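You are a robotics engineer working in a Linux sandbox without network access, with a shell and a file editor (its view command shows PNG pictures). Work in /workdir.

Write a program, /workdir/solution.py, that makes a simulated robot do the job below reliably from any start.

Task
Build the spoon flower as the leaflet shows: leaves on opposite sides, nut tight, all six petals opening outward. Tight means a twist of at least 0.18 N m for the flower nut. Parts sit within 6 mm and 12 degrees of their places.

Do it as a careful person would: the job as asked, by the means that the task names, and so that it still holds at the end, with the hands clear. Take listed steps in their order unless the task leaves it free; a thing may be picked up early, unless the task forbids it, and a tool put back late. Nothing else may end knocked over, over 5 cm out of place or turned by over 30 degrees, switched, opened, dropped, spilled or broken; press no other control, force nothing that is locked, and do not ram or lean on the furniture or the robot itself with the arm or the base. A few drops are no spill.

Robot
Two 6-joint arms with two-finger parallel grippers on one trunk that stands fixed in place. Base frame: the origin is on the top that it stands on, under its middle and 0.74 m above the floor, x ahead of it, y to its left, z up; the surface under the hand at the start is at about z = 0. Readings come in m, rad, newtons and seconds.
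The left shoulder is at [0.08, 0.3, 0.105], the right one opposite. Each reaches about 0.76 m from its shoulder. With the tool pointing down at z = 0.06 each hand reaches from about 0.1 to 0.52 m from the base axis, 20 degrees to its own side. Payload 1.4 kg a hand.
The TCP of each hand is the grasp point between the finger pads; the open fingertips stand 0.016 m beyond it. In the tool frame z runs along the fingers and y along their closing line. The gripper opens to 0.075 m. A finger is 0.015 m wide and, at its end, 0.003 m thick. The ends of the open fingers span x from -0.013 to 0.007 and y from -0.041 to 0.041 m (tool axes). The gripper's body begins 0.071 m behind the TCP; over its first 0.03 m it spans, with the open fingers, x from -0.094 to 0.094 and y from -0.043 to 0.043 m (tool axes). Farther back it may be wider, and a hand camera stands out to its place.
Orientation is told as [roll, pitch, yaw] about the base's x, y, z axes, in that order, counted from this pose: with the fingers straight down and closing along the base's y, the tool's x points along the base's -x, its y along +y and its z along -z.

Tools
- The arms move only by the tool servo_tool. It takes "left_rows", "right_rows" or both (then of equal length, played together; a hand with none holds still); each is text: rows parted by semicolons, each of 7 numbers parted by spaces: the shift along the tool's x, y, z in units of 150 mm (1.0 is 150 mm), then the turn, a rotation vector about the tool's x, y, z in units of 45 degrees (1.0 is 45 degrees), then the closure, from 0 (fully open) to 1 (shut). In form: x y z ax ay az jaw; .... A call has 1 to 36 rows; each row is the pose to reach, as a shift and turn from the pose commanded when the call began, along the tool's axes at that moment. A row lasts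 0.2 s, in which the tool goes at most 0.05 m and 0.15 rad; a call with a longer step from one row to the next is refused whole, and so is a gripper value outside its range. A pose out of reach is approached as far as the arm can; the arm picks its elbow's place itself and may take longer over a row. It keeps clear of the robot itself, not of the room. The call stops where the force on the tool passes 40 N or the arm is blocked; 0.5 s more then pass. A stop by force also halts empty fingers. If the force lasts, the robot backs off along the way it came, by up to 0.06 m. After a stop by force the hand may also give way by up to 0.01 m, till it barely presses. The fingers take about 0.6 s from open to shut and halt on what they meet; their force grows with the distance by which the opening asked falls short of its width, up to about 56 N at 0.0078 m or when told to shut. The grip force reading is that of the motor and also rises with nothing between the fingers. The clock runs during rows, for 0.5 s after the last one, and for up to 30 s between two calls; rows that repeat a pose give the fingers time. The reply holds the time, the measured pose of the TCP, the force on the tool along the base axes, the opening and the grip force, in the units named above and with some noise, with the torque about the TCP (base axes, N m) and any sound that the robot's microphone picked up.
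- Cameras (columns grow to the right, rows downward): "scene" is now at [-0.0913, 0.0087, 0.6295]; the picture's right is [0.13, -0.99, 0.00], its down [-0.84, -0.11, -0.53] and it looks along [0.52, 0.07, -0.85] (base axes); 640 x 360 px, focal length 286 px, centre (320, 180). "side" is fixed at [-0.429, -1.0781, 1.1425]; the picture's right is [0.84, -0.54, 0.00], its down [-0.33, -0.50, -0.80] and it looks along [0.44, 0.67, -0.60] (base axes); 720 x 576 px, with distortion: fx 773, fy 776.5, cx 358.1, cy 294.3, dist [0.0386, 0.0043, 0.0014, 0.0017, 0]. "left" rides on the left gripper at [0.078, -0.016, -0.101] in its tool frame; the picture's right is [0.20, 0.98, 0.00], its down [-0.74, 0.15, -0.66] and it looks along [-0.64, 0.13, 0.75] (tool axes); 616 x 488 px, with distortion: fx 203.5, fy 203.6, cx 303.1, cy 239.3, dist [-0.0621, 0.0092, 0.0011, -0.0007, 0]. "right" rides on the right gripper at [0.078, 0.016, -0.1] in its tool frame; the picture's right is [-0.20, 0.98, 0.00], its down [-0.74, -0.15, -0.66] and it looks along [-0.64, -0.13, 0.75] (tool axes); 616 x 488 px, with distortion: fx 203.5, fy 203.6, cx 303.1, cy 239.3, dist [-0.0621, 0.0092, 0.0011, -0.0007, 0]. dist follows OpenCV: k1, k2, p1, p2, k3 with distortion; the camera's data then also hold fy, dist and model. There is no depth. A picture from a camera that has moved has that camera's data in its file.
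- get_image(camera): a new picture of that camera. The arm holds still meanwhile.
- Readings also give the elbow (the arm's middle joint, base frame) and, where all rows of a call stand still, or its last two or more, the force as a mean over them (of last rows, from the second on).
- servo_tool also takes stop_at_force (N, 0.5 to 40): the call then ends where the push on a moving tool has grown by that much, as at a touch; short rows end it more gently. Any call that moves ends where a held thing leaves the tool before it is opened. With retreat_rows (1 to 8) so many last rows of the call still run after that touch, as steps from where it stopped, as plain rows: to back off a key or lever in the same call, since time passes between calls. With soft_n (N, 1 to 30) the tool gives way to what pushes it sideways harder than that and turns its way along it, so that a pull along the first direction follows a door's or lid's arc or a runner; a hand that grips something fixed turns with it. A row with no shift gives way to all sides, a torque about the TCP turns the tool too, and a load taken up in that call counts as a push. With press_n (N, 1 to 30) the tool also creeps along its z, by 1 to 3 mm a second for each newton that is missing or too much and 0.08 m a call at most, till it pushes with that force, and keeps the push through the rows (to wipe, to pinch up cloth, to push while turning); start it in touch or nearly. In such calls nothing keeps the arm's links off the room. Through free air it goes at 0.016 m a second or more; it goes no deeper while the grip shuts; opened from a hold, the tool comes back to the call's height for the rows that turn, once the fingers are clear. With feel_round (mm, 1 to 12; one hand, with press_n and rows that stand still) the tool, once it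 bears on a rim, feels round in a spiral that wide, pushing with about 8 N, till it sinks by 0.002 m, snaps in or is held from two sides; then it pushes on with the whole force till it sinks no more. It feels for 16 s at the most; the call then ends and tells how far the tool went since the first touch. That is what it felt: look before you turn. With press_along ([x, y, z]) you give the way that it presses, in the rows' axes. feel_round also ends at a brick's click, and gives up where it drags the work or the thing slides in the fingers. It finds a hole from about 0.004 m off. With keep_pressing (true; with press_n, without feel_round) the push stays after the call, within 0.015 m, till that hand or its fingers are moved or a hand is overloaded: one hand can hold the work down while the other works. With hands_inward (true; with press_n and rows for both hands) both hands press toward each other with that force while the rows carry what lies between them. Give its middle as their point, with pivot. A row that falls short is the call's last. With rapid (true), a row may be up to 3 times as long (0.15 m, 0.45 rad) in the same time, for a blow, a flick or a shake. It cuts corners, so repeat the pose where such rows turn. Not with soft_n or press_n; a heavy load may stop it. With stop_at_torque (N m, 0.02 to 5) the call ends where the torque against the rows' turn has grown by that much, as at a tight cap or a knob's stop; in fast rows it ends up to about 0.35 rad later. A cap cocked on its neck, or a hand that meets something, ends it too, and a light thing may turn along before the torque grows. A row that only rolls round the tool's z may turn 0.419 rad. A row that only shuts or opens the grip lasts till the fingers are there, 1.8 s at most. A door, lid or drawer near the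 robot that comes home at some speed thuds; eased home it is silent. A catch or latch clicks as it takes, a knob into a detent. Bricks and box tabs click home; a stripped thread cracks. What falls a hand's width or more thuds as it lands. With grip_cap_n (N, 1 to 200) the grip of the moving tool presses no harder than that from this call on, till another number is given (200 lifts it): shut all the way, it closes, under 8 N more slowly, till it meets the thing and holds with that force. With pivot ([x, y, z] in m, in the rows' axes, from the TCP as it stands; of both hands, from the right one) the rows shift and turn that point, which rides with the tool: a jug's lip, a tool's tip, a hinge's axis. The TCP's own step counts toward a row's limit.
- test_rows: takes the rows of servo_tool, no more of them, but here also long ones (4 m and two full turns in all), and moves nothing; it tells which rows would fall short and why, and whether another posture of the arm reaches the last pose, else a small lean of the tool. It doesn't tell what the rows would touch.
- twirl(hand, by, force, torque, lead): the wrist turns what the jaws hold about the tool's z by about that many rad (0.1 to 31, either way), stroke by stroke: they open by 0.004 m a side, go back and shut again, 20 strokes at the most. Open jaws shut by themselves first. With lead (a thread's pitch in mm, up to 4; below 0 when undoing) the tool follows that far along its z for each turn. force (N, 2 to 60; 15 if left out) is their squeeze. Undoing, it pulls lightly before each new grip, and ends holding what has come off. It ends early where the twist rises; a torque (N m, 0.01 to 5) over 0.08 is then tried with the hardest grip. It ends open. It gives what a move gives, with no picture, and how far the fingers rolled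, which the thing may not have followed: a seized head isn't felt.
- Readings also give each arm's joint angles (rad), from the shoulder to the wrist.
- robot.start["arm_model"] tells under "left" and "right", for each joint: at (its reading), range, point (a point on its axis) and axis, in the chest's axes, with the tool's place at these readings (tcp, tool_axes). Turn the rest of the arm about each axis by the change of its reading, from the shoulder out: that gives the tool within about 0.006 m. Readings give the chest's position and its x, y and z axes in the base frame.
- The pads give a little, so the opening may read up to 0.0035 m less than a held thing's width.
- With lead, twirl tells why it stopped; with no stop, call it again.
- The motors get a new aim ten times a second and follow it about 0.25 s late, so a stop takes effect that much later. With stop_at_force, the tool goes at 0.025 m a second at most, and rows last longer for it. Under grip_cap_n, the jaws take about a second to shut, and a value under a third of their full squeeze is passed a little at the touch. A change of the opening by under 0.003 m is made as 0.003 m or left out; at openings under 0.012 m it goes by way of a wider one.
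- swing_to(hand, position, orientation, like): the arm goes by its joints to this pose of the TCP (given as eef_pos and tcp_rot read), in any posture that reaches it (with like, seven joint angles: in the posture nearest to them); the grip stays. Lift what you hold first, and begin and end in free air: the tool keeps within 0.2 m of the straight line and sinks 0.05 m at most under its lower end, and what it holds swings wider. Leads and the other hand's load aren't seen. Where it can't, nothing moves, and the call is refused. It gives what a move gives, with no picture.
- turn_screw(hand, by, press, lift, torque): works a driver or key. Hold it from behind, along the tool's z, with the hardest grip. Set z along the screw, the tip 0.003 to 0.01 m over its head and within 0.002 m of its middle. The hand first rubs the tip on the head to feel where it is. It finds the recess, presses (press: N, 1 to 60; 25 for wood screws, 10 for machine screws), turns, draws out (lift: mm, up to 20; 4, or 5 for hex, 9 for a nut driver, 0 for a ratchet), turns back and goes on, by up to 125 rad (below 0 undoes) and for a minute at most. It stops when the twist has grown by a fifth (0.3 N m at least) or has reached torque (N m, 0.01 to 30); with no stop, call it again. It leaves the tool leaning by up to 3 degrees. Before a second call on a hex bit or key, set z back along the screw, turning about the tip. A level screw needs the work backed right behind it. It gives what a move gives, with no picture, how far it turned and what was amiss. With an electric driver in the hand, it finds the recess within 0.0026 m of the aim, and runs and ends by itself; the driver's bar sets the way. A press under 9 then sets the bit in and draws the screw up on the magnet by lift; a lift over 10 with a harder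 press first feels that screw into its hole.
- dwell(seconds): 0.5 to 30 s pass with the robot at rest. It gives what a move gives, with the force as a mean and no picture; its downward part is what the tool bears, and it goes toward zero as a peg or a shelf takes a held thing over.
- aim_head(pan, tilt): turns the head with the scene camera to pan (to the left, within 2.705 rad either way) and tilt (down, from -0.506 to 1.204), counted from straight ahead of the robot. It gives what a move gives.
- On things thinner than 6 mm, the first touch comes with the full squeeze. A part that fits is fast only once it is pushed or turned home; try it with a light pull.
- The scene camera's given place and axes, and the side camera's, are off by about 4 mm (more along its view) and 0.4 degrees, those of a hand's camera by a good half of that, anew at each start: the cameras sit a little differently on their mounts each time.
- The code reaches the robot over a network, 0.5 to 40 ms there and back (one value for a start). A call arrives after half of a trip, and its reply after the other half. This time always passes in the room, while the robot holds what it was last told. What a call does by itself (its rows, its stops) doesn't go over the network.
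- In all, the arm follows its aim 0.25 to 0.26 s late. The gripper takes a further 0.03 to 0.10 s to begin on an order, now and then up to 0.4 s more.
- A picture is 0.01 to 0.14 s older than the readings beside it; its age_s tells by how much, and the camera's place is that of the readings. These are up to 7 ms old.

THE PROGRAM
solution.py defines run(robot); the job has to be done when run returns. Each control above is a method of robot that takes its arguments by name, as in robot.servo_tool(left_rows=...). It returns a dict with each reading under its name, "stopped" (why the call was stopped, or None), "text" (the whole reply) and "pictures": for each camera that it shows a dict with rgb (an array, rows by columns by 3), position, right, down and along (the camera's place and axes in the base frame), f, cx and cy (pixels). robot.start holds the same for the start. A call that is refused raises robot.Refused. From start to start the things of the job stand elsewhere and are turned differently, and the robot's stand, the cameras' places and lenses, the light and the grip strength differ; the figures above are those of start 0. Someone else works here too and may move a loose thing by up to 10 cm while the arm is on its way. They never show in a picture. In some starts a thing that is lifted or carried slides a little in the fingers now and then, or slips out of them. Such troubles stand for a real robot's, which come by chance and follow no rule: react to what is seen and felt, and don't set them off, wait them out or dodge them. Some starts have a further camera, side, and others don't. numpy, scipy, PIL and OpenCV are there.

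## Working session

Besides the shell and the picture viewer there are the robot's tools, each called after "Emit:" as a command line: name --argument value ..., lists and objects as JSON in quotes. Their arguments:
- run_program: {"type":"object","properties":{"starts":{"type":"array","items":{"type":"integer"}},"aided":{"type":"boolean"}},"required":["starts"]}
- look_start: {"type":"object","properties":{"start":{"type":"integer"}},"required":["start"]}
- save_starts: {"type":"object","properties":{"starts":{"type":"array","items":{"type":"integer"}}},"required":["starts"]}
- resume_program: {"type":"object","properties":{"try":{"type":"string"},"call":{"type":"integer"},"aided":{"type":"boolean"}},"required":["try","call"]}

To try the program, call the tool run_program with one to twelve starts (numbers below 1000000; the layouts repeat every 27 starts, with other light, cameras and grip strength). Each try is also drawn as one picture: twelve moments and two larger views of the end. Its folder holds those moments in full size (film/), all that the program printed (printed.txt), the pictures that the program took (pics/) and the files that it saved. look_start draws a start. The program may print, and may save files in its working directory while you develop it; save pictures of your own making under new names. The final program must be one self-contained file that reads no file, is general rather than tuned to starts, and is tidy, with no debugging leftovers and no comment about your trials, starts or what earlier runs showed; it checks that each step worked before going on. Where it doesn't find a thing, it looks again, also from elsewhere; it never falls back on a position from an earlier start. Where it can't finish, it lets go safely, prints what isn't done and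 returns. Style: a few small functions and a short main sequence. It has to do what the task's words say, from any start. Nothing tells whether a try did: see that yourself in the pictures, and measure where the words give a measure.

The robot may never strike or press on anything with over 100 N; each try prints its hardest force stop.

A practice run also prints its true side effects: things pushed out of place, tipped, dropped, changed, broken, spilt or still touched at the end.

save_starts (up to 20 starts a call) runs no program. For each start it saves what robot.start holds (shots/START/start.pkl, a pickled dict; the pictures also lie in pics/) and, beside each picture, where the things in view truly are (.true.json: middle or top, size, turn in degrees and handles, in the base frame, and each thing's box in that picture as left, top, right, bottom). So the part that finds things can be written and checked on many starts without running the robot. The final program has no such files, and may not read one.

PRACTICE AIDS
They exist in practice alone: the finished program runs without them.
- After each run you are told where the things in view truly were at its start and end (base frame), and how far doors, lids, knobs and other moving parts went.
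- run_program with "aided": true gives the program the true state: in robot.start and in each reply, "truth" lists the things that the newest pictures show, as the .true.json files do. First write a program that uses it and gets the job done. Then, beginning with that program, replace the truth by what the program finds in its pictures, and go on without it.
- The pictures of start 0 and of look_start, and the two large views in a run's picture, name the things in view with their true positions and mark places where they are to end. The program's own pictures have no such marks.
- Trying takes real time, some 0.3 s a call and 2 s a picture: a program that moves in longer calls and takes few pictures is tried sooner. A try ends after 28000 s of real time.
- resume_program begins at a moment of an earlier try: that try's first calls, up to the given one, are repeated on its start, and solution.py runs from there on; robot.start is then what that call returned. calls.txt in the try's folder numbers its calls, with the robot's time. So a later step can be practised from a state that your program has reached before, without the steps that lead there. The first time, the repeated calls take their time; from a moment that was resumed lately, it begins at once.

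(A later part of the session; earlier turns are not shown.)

```bash
cd /workdir; ls runs | tail -12; wc -l src/*.py; for s in 136 142 146 157; do echo "== $s"; grep -E "FAILED|STOP|SURVEY|MISSING|END|False|Trace" runs/060_start$s/log.txt | cut -c1-170 | head -60; done
```

```text
058_start131
058_start134
059_start131
060_start135
060_start136
060_start137
060_start140
060_start141
060_start142
060_start146
060_start154
060_start157
   145 src/a_base.py
    95 src/b_camera.py
   137 src/c_shapes.py
   167 src/d_fit.py
   132 src/e_arm.py
   148 src/f_room.py
   140 src/g_world.py
   147 src/h_grasp.py
   214 src/i_find.py
   270 src/j_survey.py
   208 src/k_pick.py
   297 src/l_mount.py
    56 src/m_main.py
  2156 total
== 136
 1005 c212 v59 SURVEY stand [357.36 295.44   0.29] yaw -91 ho54/1/0 pe81/1/0 pe71/2/1 pe70/1/0 pe68/2/0 pe66/1/0 le81/1/1 le75/1/-0 sl80/1/0 sl80/1/0 sl75/1/0 di81/1/0 nu
 1989 c880 v137 STOP servo_tool stopped in row 4 (left hand): the torque grew by the amount asked; the commanded pose is now the measured one {'left_contact_force': [-1.1
 2604 c1263 v199 STOP servo_tool stopped in row 6 (left hand): the held thing left the tool; the commanded pose is now the measured one {'left_contact_force': [-0.9, 0.1,
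 2604 c1264 v199 FAILED in take the left arm stopped in row 6 (left hand): the held thing left the tool; the commanded pose is now the measured one ['take', '_ghook', 'gl
 2949 c1406 v241 SURVEY stand [357.36 295.44   0.29] yaw -91 pe65/1/1 pe63/2/0 pe57/2/0 342
 2998 c1435 v242 STOP servo_tool stopped in row 1 (left hand): the held thing left the tool; the commanded pose is now the measured one {'left_contact_force': [0.5, -0.2,
 2999 c1436 v242 FAILED in put the left arm stopped in row 1 (left hand): the held thing left the tool; the commanded pose is now the measured one ['put', '_ghook', 'glid
 3329 c1574 v282 SURVEY stand [357.36 295.44   0.29] yaw -91 pe71/2/-0 pe67/1/1 pe64/2/1 327
 3493 c1673 v300 FAILED in close_on the petal is not in the left hand as it should be ['close_on', 'check_hold'] [59 60] []
 3757 c1814 v340 SURVEY stand [357.36 295.44   0.29] yaw -91 pe63/1/0 pe58/2/0 241
 3978 c1982 v376 FAILED in close_on the petal is not in the left hand as it should be ['close_on', 'check_hold'] [75 75] []
 4763 c2236 v448 SURVEY stand [357.36 295.44   0.29] yaw -91  781
 4763 c2236 v448 MISSING petal 1
 4794 c2251 v452   confirm 13 False [24 24 23 24 23 21 25 25]  true-seen [ -2.09 -41.5    7.59] yaw -152.0/147 tilt 0/0.0
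 4794 c2251 v452 FAILED in fetch there is no petal that can be taken ['fetch'] [] []
 5235 c2424 v503 END [0, 1, 2, 3, 4, 5, 6, 7, 8, 9, 10, 11, 12] True cpu 1303 MB 532
== 142
  667 c130 v43 SURVEY stand [358.52 496.24   0.09] yaw -91 ho63/1/0 pe74/0/0 pe70/1/0 pe69/1/0 pe69/1/0 pe65/1/0 pe61/0/0 le80/1/1 le76/1/-0 sl82/0/0 sl79/1/0 sl72/1/-0 d
  712 c149 v44 STOP servo_tool stopped in row 6 (left hand): the held thing left the tool; the commanded pose is now the measured one {'left_contact_force': [0.8, -0.1, 2
  713 c150 v44 FAILED in put the left arm stopped in row 6 (left hand): the held thing left the tool; the commanded pose is now the measured one ['put', 'move', 'follow',
  982 c261 v82 SURVEY stand [359.34 494.77   0.09] yaw -88 ho65/1/0 pe73/1/-0 pe72/0/0 pe71/1/0 pe70/1/1 pe68/1/0 pe68/1/0 le79/1/-0 le79/1/0 sl80/1/0 sl78/0/0 sl73/1/0 d
 1003 c273 v83 STOP servo_tool stopped in row 11 (left hand): the held thing left the tool; the commanded pose is now the measured one {'left_contact_force': [-0.3, 0.4, 
 1003 c274 v83 FAILED in take the left arm stopped in row 11 (left hand): the held thing left the tool; the commanded pose is now the measured one ['take', '_ghook', 'gli
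 1280 c392 v123 SURVEY stand [358.64 495.37   0.26] yaw -89 ho59/1/0 pe74/0/0 pe73/1/0 pe70/0/0 pe68/1/0 pe67/1/0 pe65/1/0 le78/1/1 le76/1/-0 sl75/1/-0 sl74/1/0 sl73/0/-0
 1765 c758 v169 FAILED in lower the leaf sticks ['lower'] [] [ 6.1 -0.1  4.3  6.8 -1.5  5.3  0.1  4.1  6.8 -1.9  5.5  1.2  3.2  6.4 -2.   6.   0.4  3.6  6.6 -2.4  6.4  0.
 1771 c762 v169 STOP servo_tool stopped in row 6 (left hand): the held thing left the tool; the commanded pose is now the measured one {'left_contact_force': [0.4, -1.2, 
 1771 c763 v169 FAILED in inspect the left arm stopped in row 6 (left hand): the held thing left the tool; the commanded pose is now the measured one ['inspect', 'move', 
 2037 c882 v207 SURVEY stand [358.64 495.37   0.26] yaw -89 ho63/1/0 pe73/1/-0 pe71/0/0 pe71/0/0 pe69/0/0 pe68/1/0 pe67/1/0 le77/1/-0 sl70/0/0 di76/0/-3 nu79/1/0 263
 2056 c899 v208 STOP servo_tool stopped in row 8 (right hand): the held thing left the tool; the commanded pose is now the measured one {'left_contact_force': [0.7, 1.7, 
 2057 c900 v208 FAILED in take the right arm stopped in row 8 (right hand): the held thing left the tool; the commanded pose is now the measured one ['take', '_ghook', 'g
 2309 c1015 v246 SURVEY stand [358.64 495.37   0.26] yaw -89 ho63/1/0 pe74/0/0 pe74/1/-0 pe69/1/0 pe69/0/0 pe69/0/0 pe66/1/0 le78/1/-0 sl74/0/-0 di76/0/-2 nu80/1/0 247
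 2518 c1147 v260 FAILED in better_place no way to move a sleeve ['better_place'] [] []
 2850 c1255 v298 SURVEY stand [358.64 495.37   0.26] yaw -89 ho64/1/0 pe76/1/-0 pe70/0/0 pe69/1/0 pe69/1/0 pe68/0/0 pe67/1/0 sl72/0/0 di69/0/-2 nu77/1/0 323
 2867 c1255 v298 FAILED in better_place no way to move a sleeve ['better_place'] [30 28 31 32 31 32 33 31] []
 3156 c1362 v336 SURVEY stand [358.64 495.37   0.26] yaw -89 ho64/1/0 pe72/1/-0 pe70/0/0 pe70/0/0 pe69/1/0 pe68/1/1 pe67/1/0 sl75/0/-0 di73/0/-2 nu79/1/0 282
 3180 c1362 v336 FAILED in better_place no way to move a sleeve ['better_place'] [23 29 29 24 30 25 25 25] []
 3408 c1478 v374 SURVEY stand [358.64 495.37   0.26] yaw -89 ho63/0/0 pe72/1/-0 pe71/0/0 pe71/1/0 pe69/0/0 pe67/0/0 pe64/1/0 sl73/0/0 di73/0/-3 nu86/1/0 220
 3418 c1478 v374 FAILED in better_place no way to move a sleeve ['better_place'] [30 30 33 33 34 34 32 32] []
 3637 c1588 v412 SURVEY stand [358.64 495.37   0.26] yaw -89 ho63/1/0 pe75/1/-0 pe72/0/0 pe71/0/0 pe70/1/0 pe67/1/0 pe65/1/0 sl73/0/-0 di73/0/-1 nu82/1/0 213
 3646 c1588 v412 FAILED in better_place no way to move a sleeve ['better_place'] [29 32 34 35 35 34 35 24] []
 3646 c1588 v412 END [0, 1, 2, 3] False cpu 1171 MB 425
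== 146
  772 c153 v47 SURVEY stand [356.97 395.42   0.2 ] yaw -92 ho59/1/0 pe74/1/1 pe74/1/0 pe72/0/0 pe72/1/-0 pe64/1/0 pe62/1/0 le78/1/-0 le77/1/-0 sl84/0/0 sl83/1/0 sl80/1/0 
 1878 c909 v136 STOP servo_tool stopped in row 6 (left hand): the torque grew by the amount asked; the commanded pose is now the measured one {'left_contact_force': [-0.8
 3214 c1685 v282 FAILED in close_on the petal is not in the right hand as it should be ['close_on', 'check_hold'] [40 42] []
 3457 c1827 v320 SURVEY stand [356.97 395.42   0.2 ] yaw -92 pe62/1/0 237
 3657 c1932 v338 FAILED in measure the petal has swung in the grip ['measure'] [25 32 28 35 25 31 31 30] []
 3748 c1984 v348 FAILED in measure the petal has swung in the grip ['measure'] [49 41 48 29 39 45 42 32] []
 3959 c2131 v390   confirm 13 False [31 29 30 30 32 23 28 29]  true-seen [ 2.21  0.64 -9.41] yaw 67.0/85 tilt 19/0.0
 3959 c2131 v390 FAILED in mount the petal is not in its place ['mount'] [] []
 4861 c2389 v464 SURVEY stand [356.97 395.42   0.2 ] yaw -92  896
 4861 c2389 v464 MISSING petal 1
 4884 c2402 v468   confirm 13 False [21 23 23 24 23 24 24 24]  true-seen [  1.21   3.64 -25.41] yaw 65.0/85 tilt 44/0.0
 4884 c2402 v468 FAILED in fetch there is no petal that can be taken ['fetch'] [] []
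 5203 c2554 v514 END [0, 1, 2, 3, 4, 5, 6, 7, 8, 9, 10, 11, 12] True cpu 1099 MB 521
== 157
  751 c145 v47 SURVEY stand [357.65 495.77   0.29] yaw -90 ho57/1/0 pe80/1/-0 pe73/1/0 pe71/1/0 pe71/0/0 pe69/0/0 pe57/1/0 le78/0/0 le74/1/-0 sl83/1/0 sl79/0/0 sl75/1/0 d
 1378 c635 v123 STOP servo_tool stopped in row 9 (left hand): the held thing left the tool; the commanded pose is now the measured one {'left_contact_force': [-0.1, 1.1, 
 1379 c636 v123 FAILED in take the left arm stopped in row 9 (left hand): the held thing left the tool; the commanded pose is now the measured one ['take', '_ghook', 'gli
 1702 c749 v161 SURVEY stand [357.65 495.77   0.29] yaw -90 ho62/1/0 pe76/1/0 pe75/1/-0 pe72/1/0 pe70/1/0 pe67/1/0 pe64/1/0 sl79/0/0 di81/1/0 nu86/0/0 319
 1718 c749 v161 FAILED in better_place no way to move a sleeve ['better_place'] [34 28 34 35 35 37 36 34] []
 2014 c873 v203 SURVEY stand [357.65 495.77   0.29] yaw -90 ho59/1/0 pe76/1/-0 pe75/1/0 pe71/1/0 pe70/0/0 pe66/1/0 pe62/1/0 sl82/1/-1 di82/1/0 nu79/1/0 289
 2708 c1283 v247 STOP servo_tool stopped in row 6 (left hand): the torque grew by the amount asked; the commanded pose is now the measured one {'left_contact_force': [-0.
 2931 c1420 v267 FAILED in measure the petal has swung in the grip ['measure'] [42 46 47 45 49 49 48 42] []
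 3506 c1733 v340 STOP servo_tool stopped in row 11 (left hand): the held thing left the tool; the commanded pose is now the measured one {'left_contact_force': [0.2, -1.2
 3507 c1734 v340 FAILED in take the left arm stopped in row 11 (left hand): the held thing left the tool; the commanded pose is now the measured one ['take', '_ghook', 'g
 3760 c1873 v382 SURVEY stand [357.65 495.77   0.29] yaw -90 pe71/0/0 pe66/1/0 pe59/1/0 pe56/0/0 248
 3909 c1973 v402 STOP servo_tool stopped in row 6 (left hand): the held thing left the tool; the commanded pose is now the measured one {'left_contact_force': [-0.7, 0.6,
 3909 c1974 v402 FAILED in put the left arm stopped in row 6 (left hand): the held thing left the tool; the commanded pose is now the measured one ['put', 'move', 'follow
 4812 c2240 v482 SURVEY stand [357.65 495.77   0.29] yaw -90 pe78/0/0 pe69/0/0 901
 4812 c2240 v482 MISSING petal 1
 4838 c2253 v486   confirm 11 False [24 24 25 24 21 24 26 24]  true-seen [ 0.76 39.34 11.59] yaw 152.0/-152 tilt 2/0.0
 5075 c2428 v510 FAILED in bring the petal cannot be mounted as the hand holds it ['bring'] [] []
 5201 c2513 v536 END [0, 1, 2, 3, 4, 5, 6, 7, 8, 9, 10, 11] True cpu 1180 MB 560
```

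```bash
cd /workdir; cat src/m_main.py src/k_pick.py
```

```text
# ---------------------------------------------------------------- the job

def review(world, steps):
    """Looks which of these steps are done."""
    for step in steps:
        confirm(world, step, world.stand.T @ world.built[step] if step in world.built else world.seat(step))


def free_hands(world):
    """Sets down what the hands still hold and draws them back."""
    for arm in world.arms:
        part, gripping = world.held(arm), arm.jaw == 1 and arm.gap > 1.2 * MM
        if part and not gripping:
            world.parts.remove(part)
        elif gripping and not part:
            arm.grip(arm.gap + SPARE / 2)
            arm.glide(arm.pose, arm.pose @ BACK, 5 * MM)
    for arm in filter(world.held, world.arms):
        put_away(world, arm)
    for arm in world.arms:
        world.park(arm)


def build(world):
    """Takes the steps that are left, in the leaflet's order."""
    if LEAF not in world.built:
        choose_sides(world)
    review(world, [step for step in world.to_do()[:1] if missing(world, STEPS[step][0])])     # its part may be on already
    for part in world.parts[len(FIXTURES):]:
        if ease(world, part, later=True) < min(ease(world, part) - MM, -2 * MM):    # the flower would shut it off
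            relocate(world, part, world.left, grasps(part.kind)[0], later=True)
    for step in range(len(STEPS)):
        if step not in world.built:
            mount(world, step)
        if step == NUT and not world.tight:
            tighten(world)
    review(world, range(NUT + 1, len(STEPS) - 1))


def run(robot):
    world = World(robot)
    for attempt in range(12):
        try:
            if world.end is None:
                wake(world)
            free_hands(world)
            survey(world)
            build(world)
        except (Failed, robot.Refused) as trouble:
            print(f"Trouble: {trouble}.")
        if not world.to_do():
            break
    with contextlib.suppress(Failed, robot.Refused):
        free_hands(world)
    undone = [f"{STEPS[step][0]} (step {step + 1})" for step in world.to_do()] + ["tightening the nut"] * (not world.tight)
    print("Not done: " + ", ".join(undone) if undone else "The flower is built.")
# ---------------------------------------------------------------- picking parts up

FORCE, UP, BACK = 40, shift(z=LIFT), shift(z=-LIFT)


def grips(arm, width):
    return -4.5 * MM < arm.gap - width < 2.5 * MM


def check_hold(arm, part):
    if part.arm is not arm or not grips(arm, part.width):
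        raise Failed(f"the {part.kind} is not in the {arm.side} hand as it should be")


def close_on(world, arm, part, pose, width):
    """From close by, looks whether the part is still there, and shuts the hand on it in that pose."""
    start, giver = arm.pose, part.arm
    arm.settle(start, 1.5 * MM)
    screens = [(hand_solids(giver.gap), giver.pose)] if giver else []
    spread = [3 * MM] * 3 + [3 * DEG] * 3 if giver else [4 * MM, 4 * MM, 1.5 * MM, 1e-4, 1e-4, 8 * DEG]
    views, frame = [world.look(arm)], shift(*part.middle)
    T, met = max((fit(part.shape, part.T, views, spread, reaches + (4, 3, 2, 2, 1.5), screens, frame=frame)
                  for reaches in ((), (14, 8))), key=lambda each: each[1].mean())
    if met.mean() < 0.25:
        raise Failed(f"the {part.kind} is no longer where it was")
    goal = T @ pose
    near = shift(*unit((start - part.T @ pose)[:3, 3]) * 9 * MM) @ goal
    arm.glide(start, near, 4 * MM)
    arm.settle(near, 1.2 * MM, 5)
    arm.glide(near, goal)
    if norm((arm.pose - goal)[:3, 3]) > 2 * MM:
        arm.settle(goal, 2 * MM, 4)
    x, _, z = (inv(arm.pose) @ goal)[:3, 3]
    arm.grip(0, 200 if part.kind == "petal" else FORCE)
    if grips(arm, width) or not giver:
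        part.arm, part.hold, part.width = arm, shift(x, 0, z) @ inv(pose), width
    check_hold(arm, part)


def take(world, arm, part, choice):
    """Picks a part off the bench with the best of these grasps."""
    goal = part.T @ choice.poses[0]
    world.open(arm, choice.width + SPARE)
    world.make_room(arm, goal)
    world.move(arm, UP @ goal)
    arm.settle(UP @ goal, 1.5 * MM)
    close_on(world, arm, part, choice.poses[0], choice.width)
    arm.glide(arm.pose, shift(z=0.045) @ goal, 8 * MM)
    check_hold(arm, part)


def put(world, arm, place):
    """Sets the part that the arm holds down in that pose."""
    part = world.held(arm)
    goal = shift(z=0.5 * MM) @ place @ inv(part.hold)
    world.make_room(arm, goal)
    world.move(arm, UP @ goal)
    arm.settle(UP @ goal, 1.5 * MM)
    arm.glide(UP @ goal, goal, 3 * MM)
    part.arm, part.T = None, shift(*(arm.pose - goal)[:2, 3]) @ place
    arm.grip(part.width + SPARE)
    arm.glide(goal, UP @ goal, 8 * MM)


def relocate(world, part, taker, wanted, later=False):
    helper, choice, place = better_place(world, part, taker, wanted, later)
    take(world, helper, part, choice)
    put(world, helper, place)


def pick_up(world, arm, part, wanted):
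    """Picks a part up with one of the wanted grasps; if need be, it is first put in a better place."""
    for _ in range(3):
        choice = to_pick(world.space(arm, [part], alone=True), part.T, wanted, MM)
        if len(choice.poses):
            return take(world, arm, part, choice)
        relocate(world, part, arm, wanted)
    raise Failed(f"the {part.kind} cannot be picked up as it has to be")


@functools.cache
def offers():
    """Easy poses of the right hand between the two arms."""
    batches = (forward("right", q[slack(q) > 15 * DEG]) for q in RNG.uniform(LOW, HIGH, (20, 20000, 6)))
    return np.concatenate([poses[(abs(poses[:, :3, 3] - [0.28, 0, 0.21]) < [0.17, 0.3, 0.13]).all(1)] for poses in batches])


def beside(pose, width, wanted):
    """The wanted grasps that the left hand can take while the right one holds the part in that pose."""
    left, right = hand_balls("left", wanted.width + SPARE), hand_balls("right", width + SPARE)
    for balls in left, right:
        balls[2 * len(FINGER_BALLS):, 3] += 6 * MM
    room = apart(carry(wanted.poses, left), carry(pose, right)) - 3 * MM
    reached = (slack(backward("left", offers()[:300, None] @ inv(pose) @ wanted.poses)) > 15 * DEG).mean(0)
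    return wanted.rated(np.minimum(room, (reached - 0.015) * 0.1), 0)


def meeting(world, part, wanted):
    """The best pose in which the right hand can hold the part out: its merit, the pose, and the left hand's grasp and width."""
    T, which = RNG.choice(offers(), 20000) @ part.hold, RNG.integers(len(wanted.poses), size=20000)
    hands = [(world.right, T @ inv(part.hold), part.width + SPARE), (world.left, T @ wanted.poses[which], wanted.width + SPARE)]
    good = np.flatnonzero(slack(world.left.joints(hands[1][1])) > 10 * DEG)[:500]
    room, bodies = [], []
    for arm, poses, gap in hands:
        stations = [(poses[good], gap), (poses[good] @ BACK, gap)]
        room.append(room_along(world.space(arm, [part], alone=True), stations))
        pieces = [body(arm, arm.joints(poses), gap) for poses, _ in stations]
        balls = np.concatenate([each for hand, links in pieces for each in (hand, links + BERTH)], 1)
        bodies.append(balls[:, balls[0, :, 3] > 0.012])
    room = np.min(room + [apart(*bodies) - 10 * MM], 0)
    merit = np.minimum(room, 12 * MM) + wanted.merit[which[good]] - T[good, 2, 3] / 50 - (room < 2 * MM)
    best = good[merit.argmax()]
    return merit.max(), T[best], wanted.poses[which[best]], wanted.width


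def hand_over(world, part, wishes):
    """Passes a part from the right hand to the left one."""
    left, right = world.arms
    wishes = [beside(inv(part.hold), part.width, wanted) for wanted in wishes]
    merit, T, pose, width = max((meeting(world, part, wanted) for wanted in wishes if len(wanted.poses)), key=first, default=[-1] * 4)
    if merit < -0.5:
        raise Failed(f"no room to hand the {part.kind} over")
    world.open(left, width + SPARE)
    giving, gap = T @ inv(part.hold), part.width + SPARE
    world.move(right, giving)
    right.settle(giving, 1.5 * MM)
    part.T = right.pose @ part.hold
    world.follow(left, left.joints(part.T @ pose @ BACK))
    left.settle(part.T @ pose @ BACK, 1.5 * MM)
    close_on(world, left, part, pose, width)
    right.grip(gap)
    right.glide(giving, giving @ BACK, 6 * MM)


def swung(T, pad, degrees):
    """The poses of a held part that has swung between the pads."""
    return pad @ turn("y", np.array(degrees) * DEG) @ inv(pad) @ T


def inspect(world, part):
    """Shows the part in the left hand to the right camera from several sides, to learn how it lies between the pads."""
    left, right = world.arms
    mirror = np.diag([1, -1, 1, 1])
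    poses = RNG.choice(mirror @ offers() @ mirror, 400)
    middles = apply(poses @ part.hold, part.shape.middle)[:, 0]
    room = world.space(left, alone=True).clearance(left.joints(poses), left.gap, part.load())
    pose = poses[(5 * np.minimum(room, 0.03) - norm(middles - [0.25, -0.1, 0.08], axis=1)).argmax()]
    world.move(left, pose)
    left.settle(pose, 1)
    views, T = [world.look(left)], left.pose @ part.hold
    for _ in range(3):
        post = viewpoint(world.space(right), apply(T, part.shape.middle)[0], [view.eye for view in views], (0.2, 1), 0.04)[1]
        with contextlib.suppress(Blocked):
            if post is not None:
                world.follow(right, right.joints(post))
                views.append(world.look(right))
    pad = left.pose @ PAD
    options = dict(views=views, spread=[2 * MM] * 3 + [6 * DEG] * 3, reaches=(8, 5, 5, 4, 3, 2, 2, 1.5, 1.5),
                   screens=[(hand_solids(left.gap), left.pose)], frame=pad)
    T = best_fit(part.shape, swung(T, pad, range(-48, 49, 12)), **options)[0]
    T, met = search(part.shape, T, **options)
    if met.mean() < 0.35:
        raise Failed(f"the {part.kind} is not seen in the left hand")
    part.hold = inv(left.pose) @ T


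@functools.lru_cache(8)
def first_grasp(world, kind, pitch, wanted):
    """The arm that is to pick a part up, and its grasps: the left one if it can at once hold it as wanted."""
    choice = from_above(kind, pitch, wanted)
    if len(choice.poses):
        return world.left, choice
    choice = from_above(kind, pitch, grasps(kind, "other")[0])
    fitting = np.array([beside(pose, choice.width, wanted).best for pose in choice.poses]).clip(min=-1)
    return world.right, choice.rated(fitting - fitting.max(initial=-0.5) + 4 * MM, 0)


def fetch(world, kind, wishes, may_turn=True):
    """Gets the handiest part of that kind into the left hand, held as in one of the wishes. If need be, it is first turned over."""
    plans = []
    for part in world.loose(kind):
        spaces, movable = {arm: world.space(arm, [part], alone=True) for arm in world.arms}, ease(world, part)
        for wanted in wishes:
            arm, choice = first_grasp(world, kind, pitch_of(part), wanted)
            if len(choice.poses):
                merit = max(to_pick(spaces[arm], part.T, choice, MM).best, movable - 0.05, -1) + wanted.best
                plans.append((merit - 0.06 * (arm is world.right), part, arm, choice))
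    if not plans and may_turn:
        fetch(world, kind, [from_above(kind, KINDS[kind][1][0], choice) for choice in grasps(kind)], False)
        put_away(world, world.left)
        return fetch(world, kind, wishes, False)
    if not plans:
        raise Failed(f"there is no {kind} that can be taken")
    _, part, arm, choice = max(plans, key=first)
    pick_up(world, arm, part, choice)
    if arm is world.right:
        hand_over(world, part, wishes)
    return part


def put_away(world, arm):
    """Sets down what the arm still holds, wherever there is room."""
    part = world.held(arm)
    space, held = world.space(arm, alone=True), Grasps(inv(part.hold)[None], np.zeros(1), part.width)
    for place in free_places(space, part.kind, KINDS[part.kind][1][:1], 1.5):
        if to_pick(space, place, held, 1.5 * MM).best > -1:
            return put(world, arm, place)
    raise Failed(f"no place for the {part.kind}")
```

```bash
cd /workdir; cat src/g_world.py src/h_grasp.py
```

```text
# ---------------------------------------------------------------- what is known of the bench

FOLDED = np.array([0, -20, 75, 80, 0, 0]) * DEG
MAPPED = 0.9                            # how much of the bench is looked at, from its left end
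FIXTURES = "stand", "stem board", "petal board"
# The steps of the leaflet: the part, its height on the stand in mm and its turn in degrees.
STEPS = [("sleeve", 20, 0), ("leaf", 56, 0), ("sleeve", 68, 0), ("leaf", 104, 180), ("sleeve", 116, 0), ("holder", 152, 0),
         ("disc", 170, 0), ("nut", 185, 0)] + [("petal", 156.8, yaw) for yaw in (0, 120, 240, 60, 180, 300)]
LEAF, HOLDER, NUT = 1, 5, 7


def taken_up(y, height):
    """Boxes around what may stand on the bench right of that y: low things, ones of that height and, at the back, leaflets."""
    return [[(x, -2, 0), (2, y, top)] for x, top in ((0.13, 0.045), (0.26, height), (0.54, 0.28))]


class Part:
    def __init__(self, kind, T, score=1.0):
        self.kind, self.shape, self.T, self.score = kind, SHAPES[kind], T, score
        self.arm, self.hold, self.width = None, None, None
        self.spread = np.array([0.03, 0.03, 1e-4, 1e-4, 1e-4, 0.2] if kind in FIXTURES else [5 * MM] * 3 + [0.1] * 3)

    @property
    def middle(self):
        return apply(self.T, self.shape.middle)[0]

    def load(self):
        """Balls that cover the part, in the frame of the hand that holds it."""
        points = apply(self.hold, thin(self.shape.skin, 5 * MM))
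        return np.c_[points, np.full(len(points), MM)]


class World:
    def __init__(self, robot):
        self.robot, self.left, self.right = robot, Arm(robot, "left"), Arm(robot, "right")
        self.left.other, self.right.other = self.right, self.left
        self.arms, self.parts, self.end = (self.left, self.right), [], None
        self.built, self.tight = {}, False                      # for each step done, its part's pose on the stand
        self.stand = Part("stand", turn("z", -np.pi / 2))       # its x is the way that the first leaf points
        self.clutter, self.unseen = np.array([[0, 0, -1.0]]), []    # points on other things; boxes that are not yet looked into

    def look(self, arm=None):
        """A picture by the arm's camera, or else by the head's."""
        camera, balls = arm.side if arm else "scene", [np.r_[np.minimum(TRUNK, [9, 9, 9, 45 * MM]), POSTS]]
        for each in self.arms:
            hand, links = body(each, each.q, each.gap)
            balls += [links + [0, 0, 0, 10 * MM]] + ([] if each is arm else [hand + [0, 0, 0, 3 * MM]])
        return View(self.robot.get_image(camera=camera)["pictures"][camera], arm, np.vstack(balls))

    def loose(self, kind):
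        return [part for part in self.parts if part.kind == kind]

    def to_do(self):
        return [step for step in range(len(STEPS)) if step not in self.built]

    def seat(self, step):
        """Where the part of a step belongs."""
        kind, height, yaw = STEPS[step]
        if kind == "petal":
            holder = self.built.get(HOLDER, np.eye(4))
            return self.stand.T @ turn("z", heading(holder[:3, 0]) + yaw * DEG) @ shift(21 * MM, 0, height * MM)
        return self.stand.T @ turn("z", yaw * DEG) @ shift(z=height * MM)

    def record(self, step, T):
        """Notes that the part of a step sits on the stand in that pose, or for None that it does not."""
        self.built.pop(step, None)
        if T is not None:
            self.built[step] = inv(self.stand.T) @ T
        self.stand.shape = SHAPES["stand"]
        for k, pose in self.built.items():
            self.stand.shape = self.stand.shape.joined(SHAPES[STEPS[k][0]], pose)

    def held(self, arm):
        return next((part for part in self.parts if part.arm is arm), None)

    def space(self, arm, without=(), alone=False, later=False):
        """The arm's free space. Alone, the other arm is taken to be parked; later, the flower to be finished."""
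        for part in self.parts:
            if part.arm:
                part.T = part.arm.pose @ part.hold
        things = [part for part in self.parts if part.arm is not arm and part not in without]
        things += [Part(STEPS[step][0], self.seat(step)) for step in self.to_do() if later]
        points = np.vstack([self.clutter] + [apply(part.T, part.shape.skin) for part in things])
        return Space(arm, self.folded(arm.other)[0] if alone else arm.other.q, points, self.unseen + self.room(), self.end)

    def room(self):
        """Boxes around the timber rack past the bench's end and its bracket, and around all that is never looked at."""
        x = self.stand.T[0, 3]
        return [[(-2, self.end + 0.045, 0.205), (2, 2, 2)], [(x + 0.13, self.end + 0.017, 0.16), (x + 0.178, 2, 0.21)],
                [(-2, -2, -2), (-0.35, 2, 2)], [(-2, -2, -2), (2, -0.8, 2)]] + taken_up(self.end - MAPPED, 0.195)

    def follow(self, arm, goal):
        """Takes the arm to these joint angles along a free way."""
        part, space = self.held(arm), self.space(arm)
        load = part and part.load()
        for q in space.route(arm.q, goal, arm.gap, load):
            arm.travel(q, functools.partial(space.clearance, gap=arm.gap, load=load))

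    def make_room(self, arm, poses):
        """Sends the other arm off if it is in the way of these hand poses."""
        q, part = arm.joints(poses), self.held(arm)
        with_it, alone = (self.space(arm, alone=alone).clearance(q, arm.gap, part and part.load()) for alone in (False, True))
        if (with_it < np.minimum(alone, 10 * MM)).any():
            self.park(arm.other)

    def move(self, arm, T):
        """Takes the hand to a pose, if need be after sending the other arm off."""
        self.make_room(arm, T)
        try:
            self.follow(arm, arm.joints(T))
        except Blocked:
            self.park(arm.other)
            self.follow(arm, arm.joints(T))

    def open(self, arm, gap):
        """Sets the empty fingers to that gap, if need be after drawing back from what is near."""
        space = self.space(arm)
        if min(space.clearance(arm.q, each) for each in np.linspace(arm.gap, gap, 8)) < 3 * MM:
            self.park(arm)
        arm.grip(gap)

    def folded(self, arm):
        """Joint angles for parking. The first are turned away from the other arm as far as the bench's end allows."""
        away, sign = (np.clip((self.end - 0.345) / 0.22, 0, 0.44), 1) if arm is self.left else (0.44, -1)
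        return FOLDED + np.outer([away, 0.17, 0, -0.17], [sign, 0, 0, 0, 0, 0])

    def fold(self, arm):
        folded = self.folded(arm)
        self.follow(arm, folded[np.minimum(self.space(arm).clearance(folded, arm.gap), 0.02).argmax()])

    def park(self, arm):
        """Folds the arm up. If the other one hems it in and is itself in free air, that goes first."""
        other, part = arm.other, self.held(arm.other)
        try:
            self.fold(arm)
        except Blocked:
            if part and self.space(other).clearance(other.q, other.gap, part.load()) < 4 * MM:
                raise
            self.fold(other)
            self.fold(arm)
# ---------------------------------------------------------------- choosing a grasp

PAD = shift(2 * MM, 0, 11.5 * MM)      # the spot on the finger pads that meets a part
SPARE, LIFT = 12 * MM, 35 * MM         # how much wider than a part the fingers open, and from how far they come
LEAST = -4.5 * MM                      # the clearance that has to do where nothing else works
AROUND, OVER = range(0, 360, 12), range(-180, 180, 6)
FACES = BOWLS["petal"] @ shift(12 * MM, 0, -3 * MM) @ turn("x", np.pi / 2)
# How a part is held to be mounted: its width there, the spots, and the hand's headings, tilts and best tilt.
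MAIN_GRASPS = [("sleeve", 16, [shift(z=25 * MM)], AROUND, range(-36, 91, 9), 54),
               ("leaf", 18, [shift(z=6 * MM), shift(z=8.5 * MM)], (-150, -30, 30, 150), range(-55, 66, 5), 55),
               ("holder", 47.2, [shift(z=12.5 * MM)], range(30, 360, 60), range(-35, 46, 5), 25),
               ("disc", 30, [shift(z=7.7 * MM)], AROUND, range(-32, 41, 6), 20),
               ("nut", 25, [shift(z=19 * MM)], AROUND, range(-36, 67, 6), 30),
               ("petal", 36, [shift(21.3 * MM, 0, 50.1 * MM)], (0, 180), range(-180, 180, 4), 58),
               ("petal", 7, [FACES], (0, 180), OVER, 50)]
# How it is held so that the other hand can take it over.
OTHER_GRASPS = [("sleeve", 16, [shift(z=7 * MM)], AROUND, range(90, 181, 9), 120),
                ("leaf", 6, [shift(22 * MM, 0, 9.5 * MM)], (0, 180), OVER, 150),
                ("holder", 52, [shift(z=2 * MM)], AROUND, range(135, 181, 9), 180),
                ("disc", 30, [shift(z=0.3 * MM)], AROUND, range(140, 181, 8), 180),
                ("nut", 15.6, [shift(z=5 * MM)], AROUND, range(72, 181, 9), 135),
                ("petal", 6, [shift(z=9 * MM), shift(z=19 * MM)], (0, 180), OVER, 100)]
# How a petal is got out of an awkward place: askew across its neck or its bowl.
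ASKEW = BOWLS["petal"] @ shift(-2 * MM) @ turn("y", -7 * DEG) @ turn("x", np.array([-12, 0, 12]) * DEG)
ODD_GRASPS = [("petal", 5.5, [shift(z=21 * MM)], (-57, -48, -38, 38, 48, 57, 123, 132, 142, 218, 228, 237), OVER, -40)] + [
    ("petal", width, ASKEW, (-yaw, yaw, 180 - yaw, 180 + yaw), range(-54, 55, 6), 0)
    for yaw, width in ((12, 37), (25, 39.5), (36, 43), (47, 47), (60, 52))]
GRASPS = {"main": MAIN_GRASPS, "other": OTHER_GRASPS, "odd": ODD_GRASPS}


class Grasps:
    """Poses of the hand in a part's frame, the merit of each, and how wide the part is there."""

    def __init__(self, poses, merit, width):
        self.poses, self.merit, self.width = poses, merit, width

    def rated(self, room, least):
        """Those that have at least that much room, which adds to their merit; the best come first."""
        merit = self.merit + np.minimum(room, 4 * MM) + 3 * np.minimum(room - MM, 0)
        order = np.argsort(-merit)
        order = order[room[order] >= least]
        return Grasps(self.poses[order], merit[order], self.width)

    def some(self, count):
        """The best and a few others."""
        keep = np.unique(np.geomspace(1, len(self.merit), count).astype(int)) - 1 if len(self.merit) > count else slice(None)
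        return Grasps(self.poses[keep], self.merit[keep], self.width)

    @property
    def best(self):
        return self.merit.max(initial=-np.inf)


def family(kind, width, spots, yaws, tilts, best):
    poses = np.array([spot @ pointing(yaw * DEG, tilt * DEG) @ inv(PAD) for spot in spots for yaw in yaws for tilt in tilts])
    balls = carry(poses, hand_balls("left", (width + 4) * MM))
    poses = poses[(cKDTree(SHAPES[kind].skin).query(balls[..., :3])[0] - balls[..., 3]).min(1) > MM]
    return Grasps(poses, -abs(np.arccos(-poses[:, 2, 2].clip(-1, 1)) / DEG - best) * 0.05 * MM, width * MM)


@functools.cache
def grasps(kind, use="main"):
    choices = [family(*row) for row in GRASPS[use] if row[0] == kind]
    for choice in choices * (use == "odd"):         # the more askew, the sooner it twists in the grip
        choice.merit -= np.arccos(abs(choice.poses[:, 1, 1])) / DEG * 0.3 * MM
    return choices


def room_along(space, stations):
    """The least clearance over stations, each a stack of hand poses and a gap. Near the joints' limits it counts less."""
    q = [space.arm.joints(poses) for poses, _ in stations]
    ease = np.min([slack(each) for each in q], 0)
    room = np.where(ease > 3 * DEG, (ease / DEG - 2) * 0.4 * MM, -1)
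    for refused in space.arm.refused:
        room[abs(np.array(q) - refused).max(-1).min(0) < 6 * DEG] = -1
    for each, (_, gap) in zip(q, stations):
        good = room >= LEAST
        if good.any():
            room[good] = np.minimum(room[good], space.clearance(each[good], gap))
    return room


def to_pick(space, T, choice, least=LEAST):
    """The grasps with which the hand can come down on a part that lies in that pose."""
    poses, width = T @ choice.poses, choice.width
    stations = [(shift(z=lift) @ poses, width + SPARE) for lift in (0, LIFT / 3, LIFT)] + [(poses, width)]
    return choice.rated(room_along(space, stations), least)


def resting(kind, pitch, askew=(0, 0, 0)):
    """The pose of a part that rests in that pitch on the bench, at the origin."""
    lean = twist(np.r_[0, 0, 0, askew]) @ turn("y", pitch * DEG)
    skin = apply(lean, SHAPES[kind].skin)
    return shift(*-skin[:, :2].mean(0), -skin[:, 2].min()) @ lean


def pitch_of(part):
    return max(KINDS[part.kind][1], key=lambda pitch: turn("y", pitch * DEG)[2, :3] @ part.T[2, :3])


def from_above(kind, pitch, choice):
    """The grasps that keep the hand off the bench, wherever a part may lie in that pitch."""
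    balls = carry(resting(kind, pitch) @ choice.poses, hand_balls("left", choice.width + SPARE))
    fingers, bulk = np.split(balls[..., 2] - balls[..., 3], [2 * len(FINGER_BALLS)], 1)
    return choice.rated(np.minimum(fingers.min(1), bulk.min(1) - 8 * MM), 1.5 * MM)


def free_places(space, kind, pitches, askew=0):
    """Random poses in which a part could rest on the bare bench. Later ones are more cramped, and askew by up to that angle."""
    for lean, margin in np.linspace([-0.2 * askew, 22 * MM], [askew, 8 * MM], 6000).clip(0):
        place = shift(*RNG.uniform([0.1, -0.3], [0.5, 0.45])) @ turn("z", RNG.uniform(0, 2 * np.pi))
        place = place @ resting(kind, RNG.choice(pitches), RNG.normal(0, lean, 3))
        points = apply(place, SHAPES[kind].skin[::10])
        if points[:, 1].max() < space.end - 0.05 and min(space.tree.query(points)[0].min(), off_boxes(points @ np.eye(3, 4), FEET)) > margin:
            yield place


def ways_to_move(world, part, later=False):
    """Each arm with the grasps in which it can pick the part up; odd ones only if the others have no room."""
    spaces, ways = [world.space(arm, [part], alone=True, later=later) for arm in world.arms], []
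    for use in GRASPS:
        if use != "odd" or max(choice.best for _, choice in ways) < -3 * MM:
            ways += [(space.arm, to_pick(space, part.T, choice).some(30)) for space in spaces for choice in grasps(part.kind, use)]
    return ways


def ease(world, part, later=False):
    return max(choice.best for _, choice in ways_to_move(world, part, later))


def better_place(world, part, taker, wanted, later):
    """An arm, its grasps and a place to put the part, from where the taker can pick it up as wanted, now or later."""
    spaces = {arm: world.space(arm, [part], alone=True, later=later) for arm in world.arms}
    ways, found = ways_to_move(world, part), []
    enough = min(0, max(choice.best for _, choice in ways)) - 0.02
    for count, place in enumerate(free_places(spaces[taker], part.kind, [pitch_of(part)])):
        after = to_pick(spaces[taker], place, wanted.some(30), MM).best
        for arm, choice in ways:
            if choice.best > -1 and (after > -1 or count % 10 == 0):
                there = to_pick(spaces[arm], place, choice)
                merit = there.best + max(after, -0.05) - norm(place[:2, 3] - [0.25, 0]) / 100
                found += [(merit, arm, there, place)] * len(there.poses[:1])
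        if count > 60 and sum(merit > enough for merit, *_ in found) > 8:
            break
    if not found:
        raise Failed(f"no way to move a {part.kind}")
    return max(found, key=first)[1:]
```

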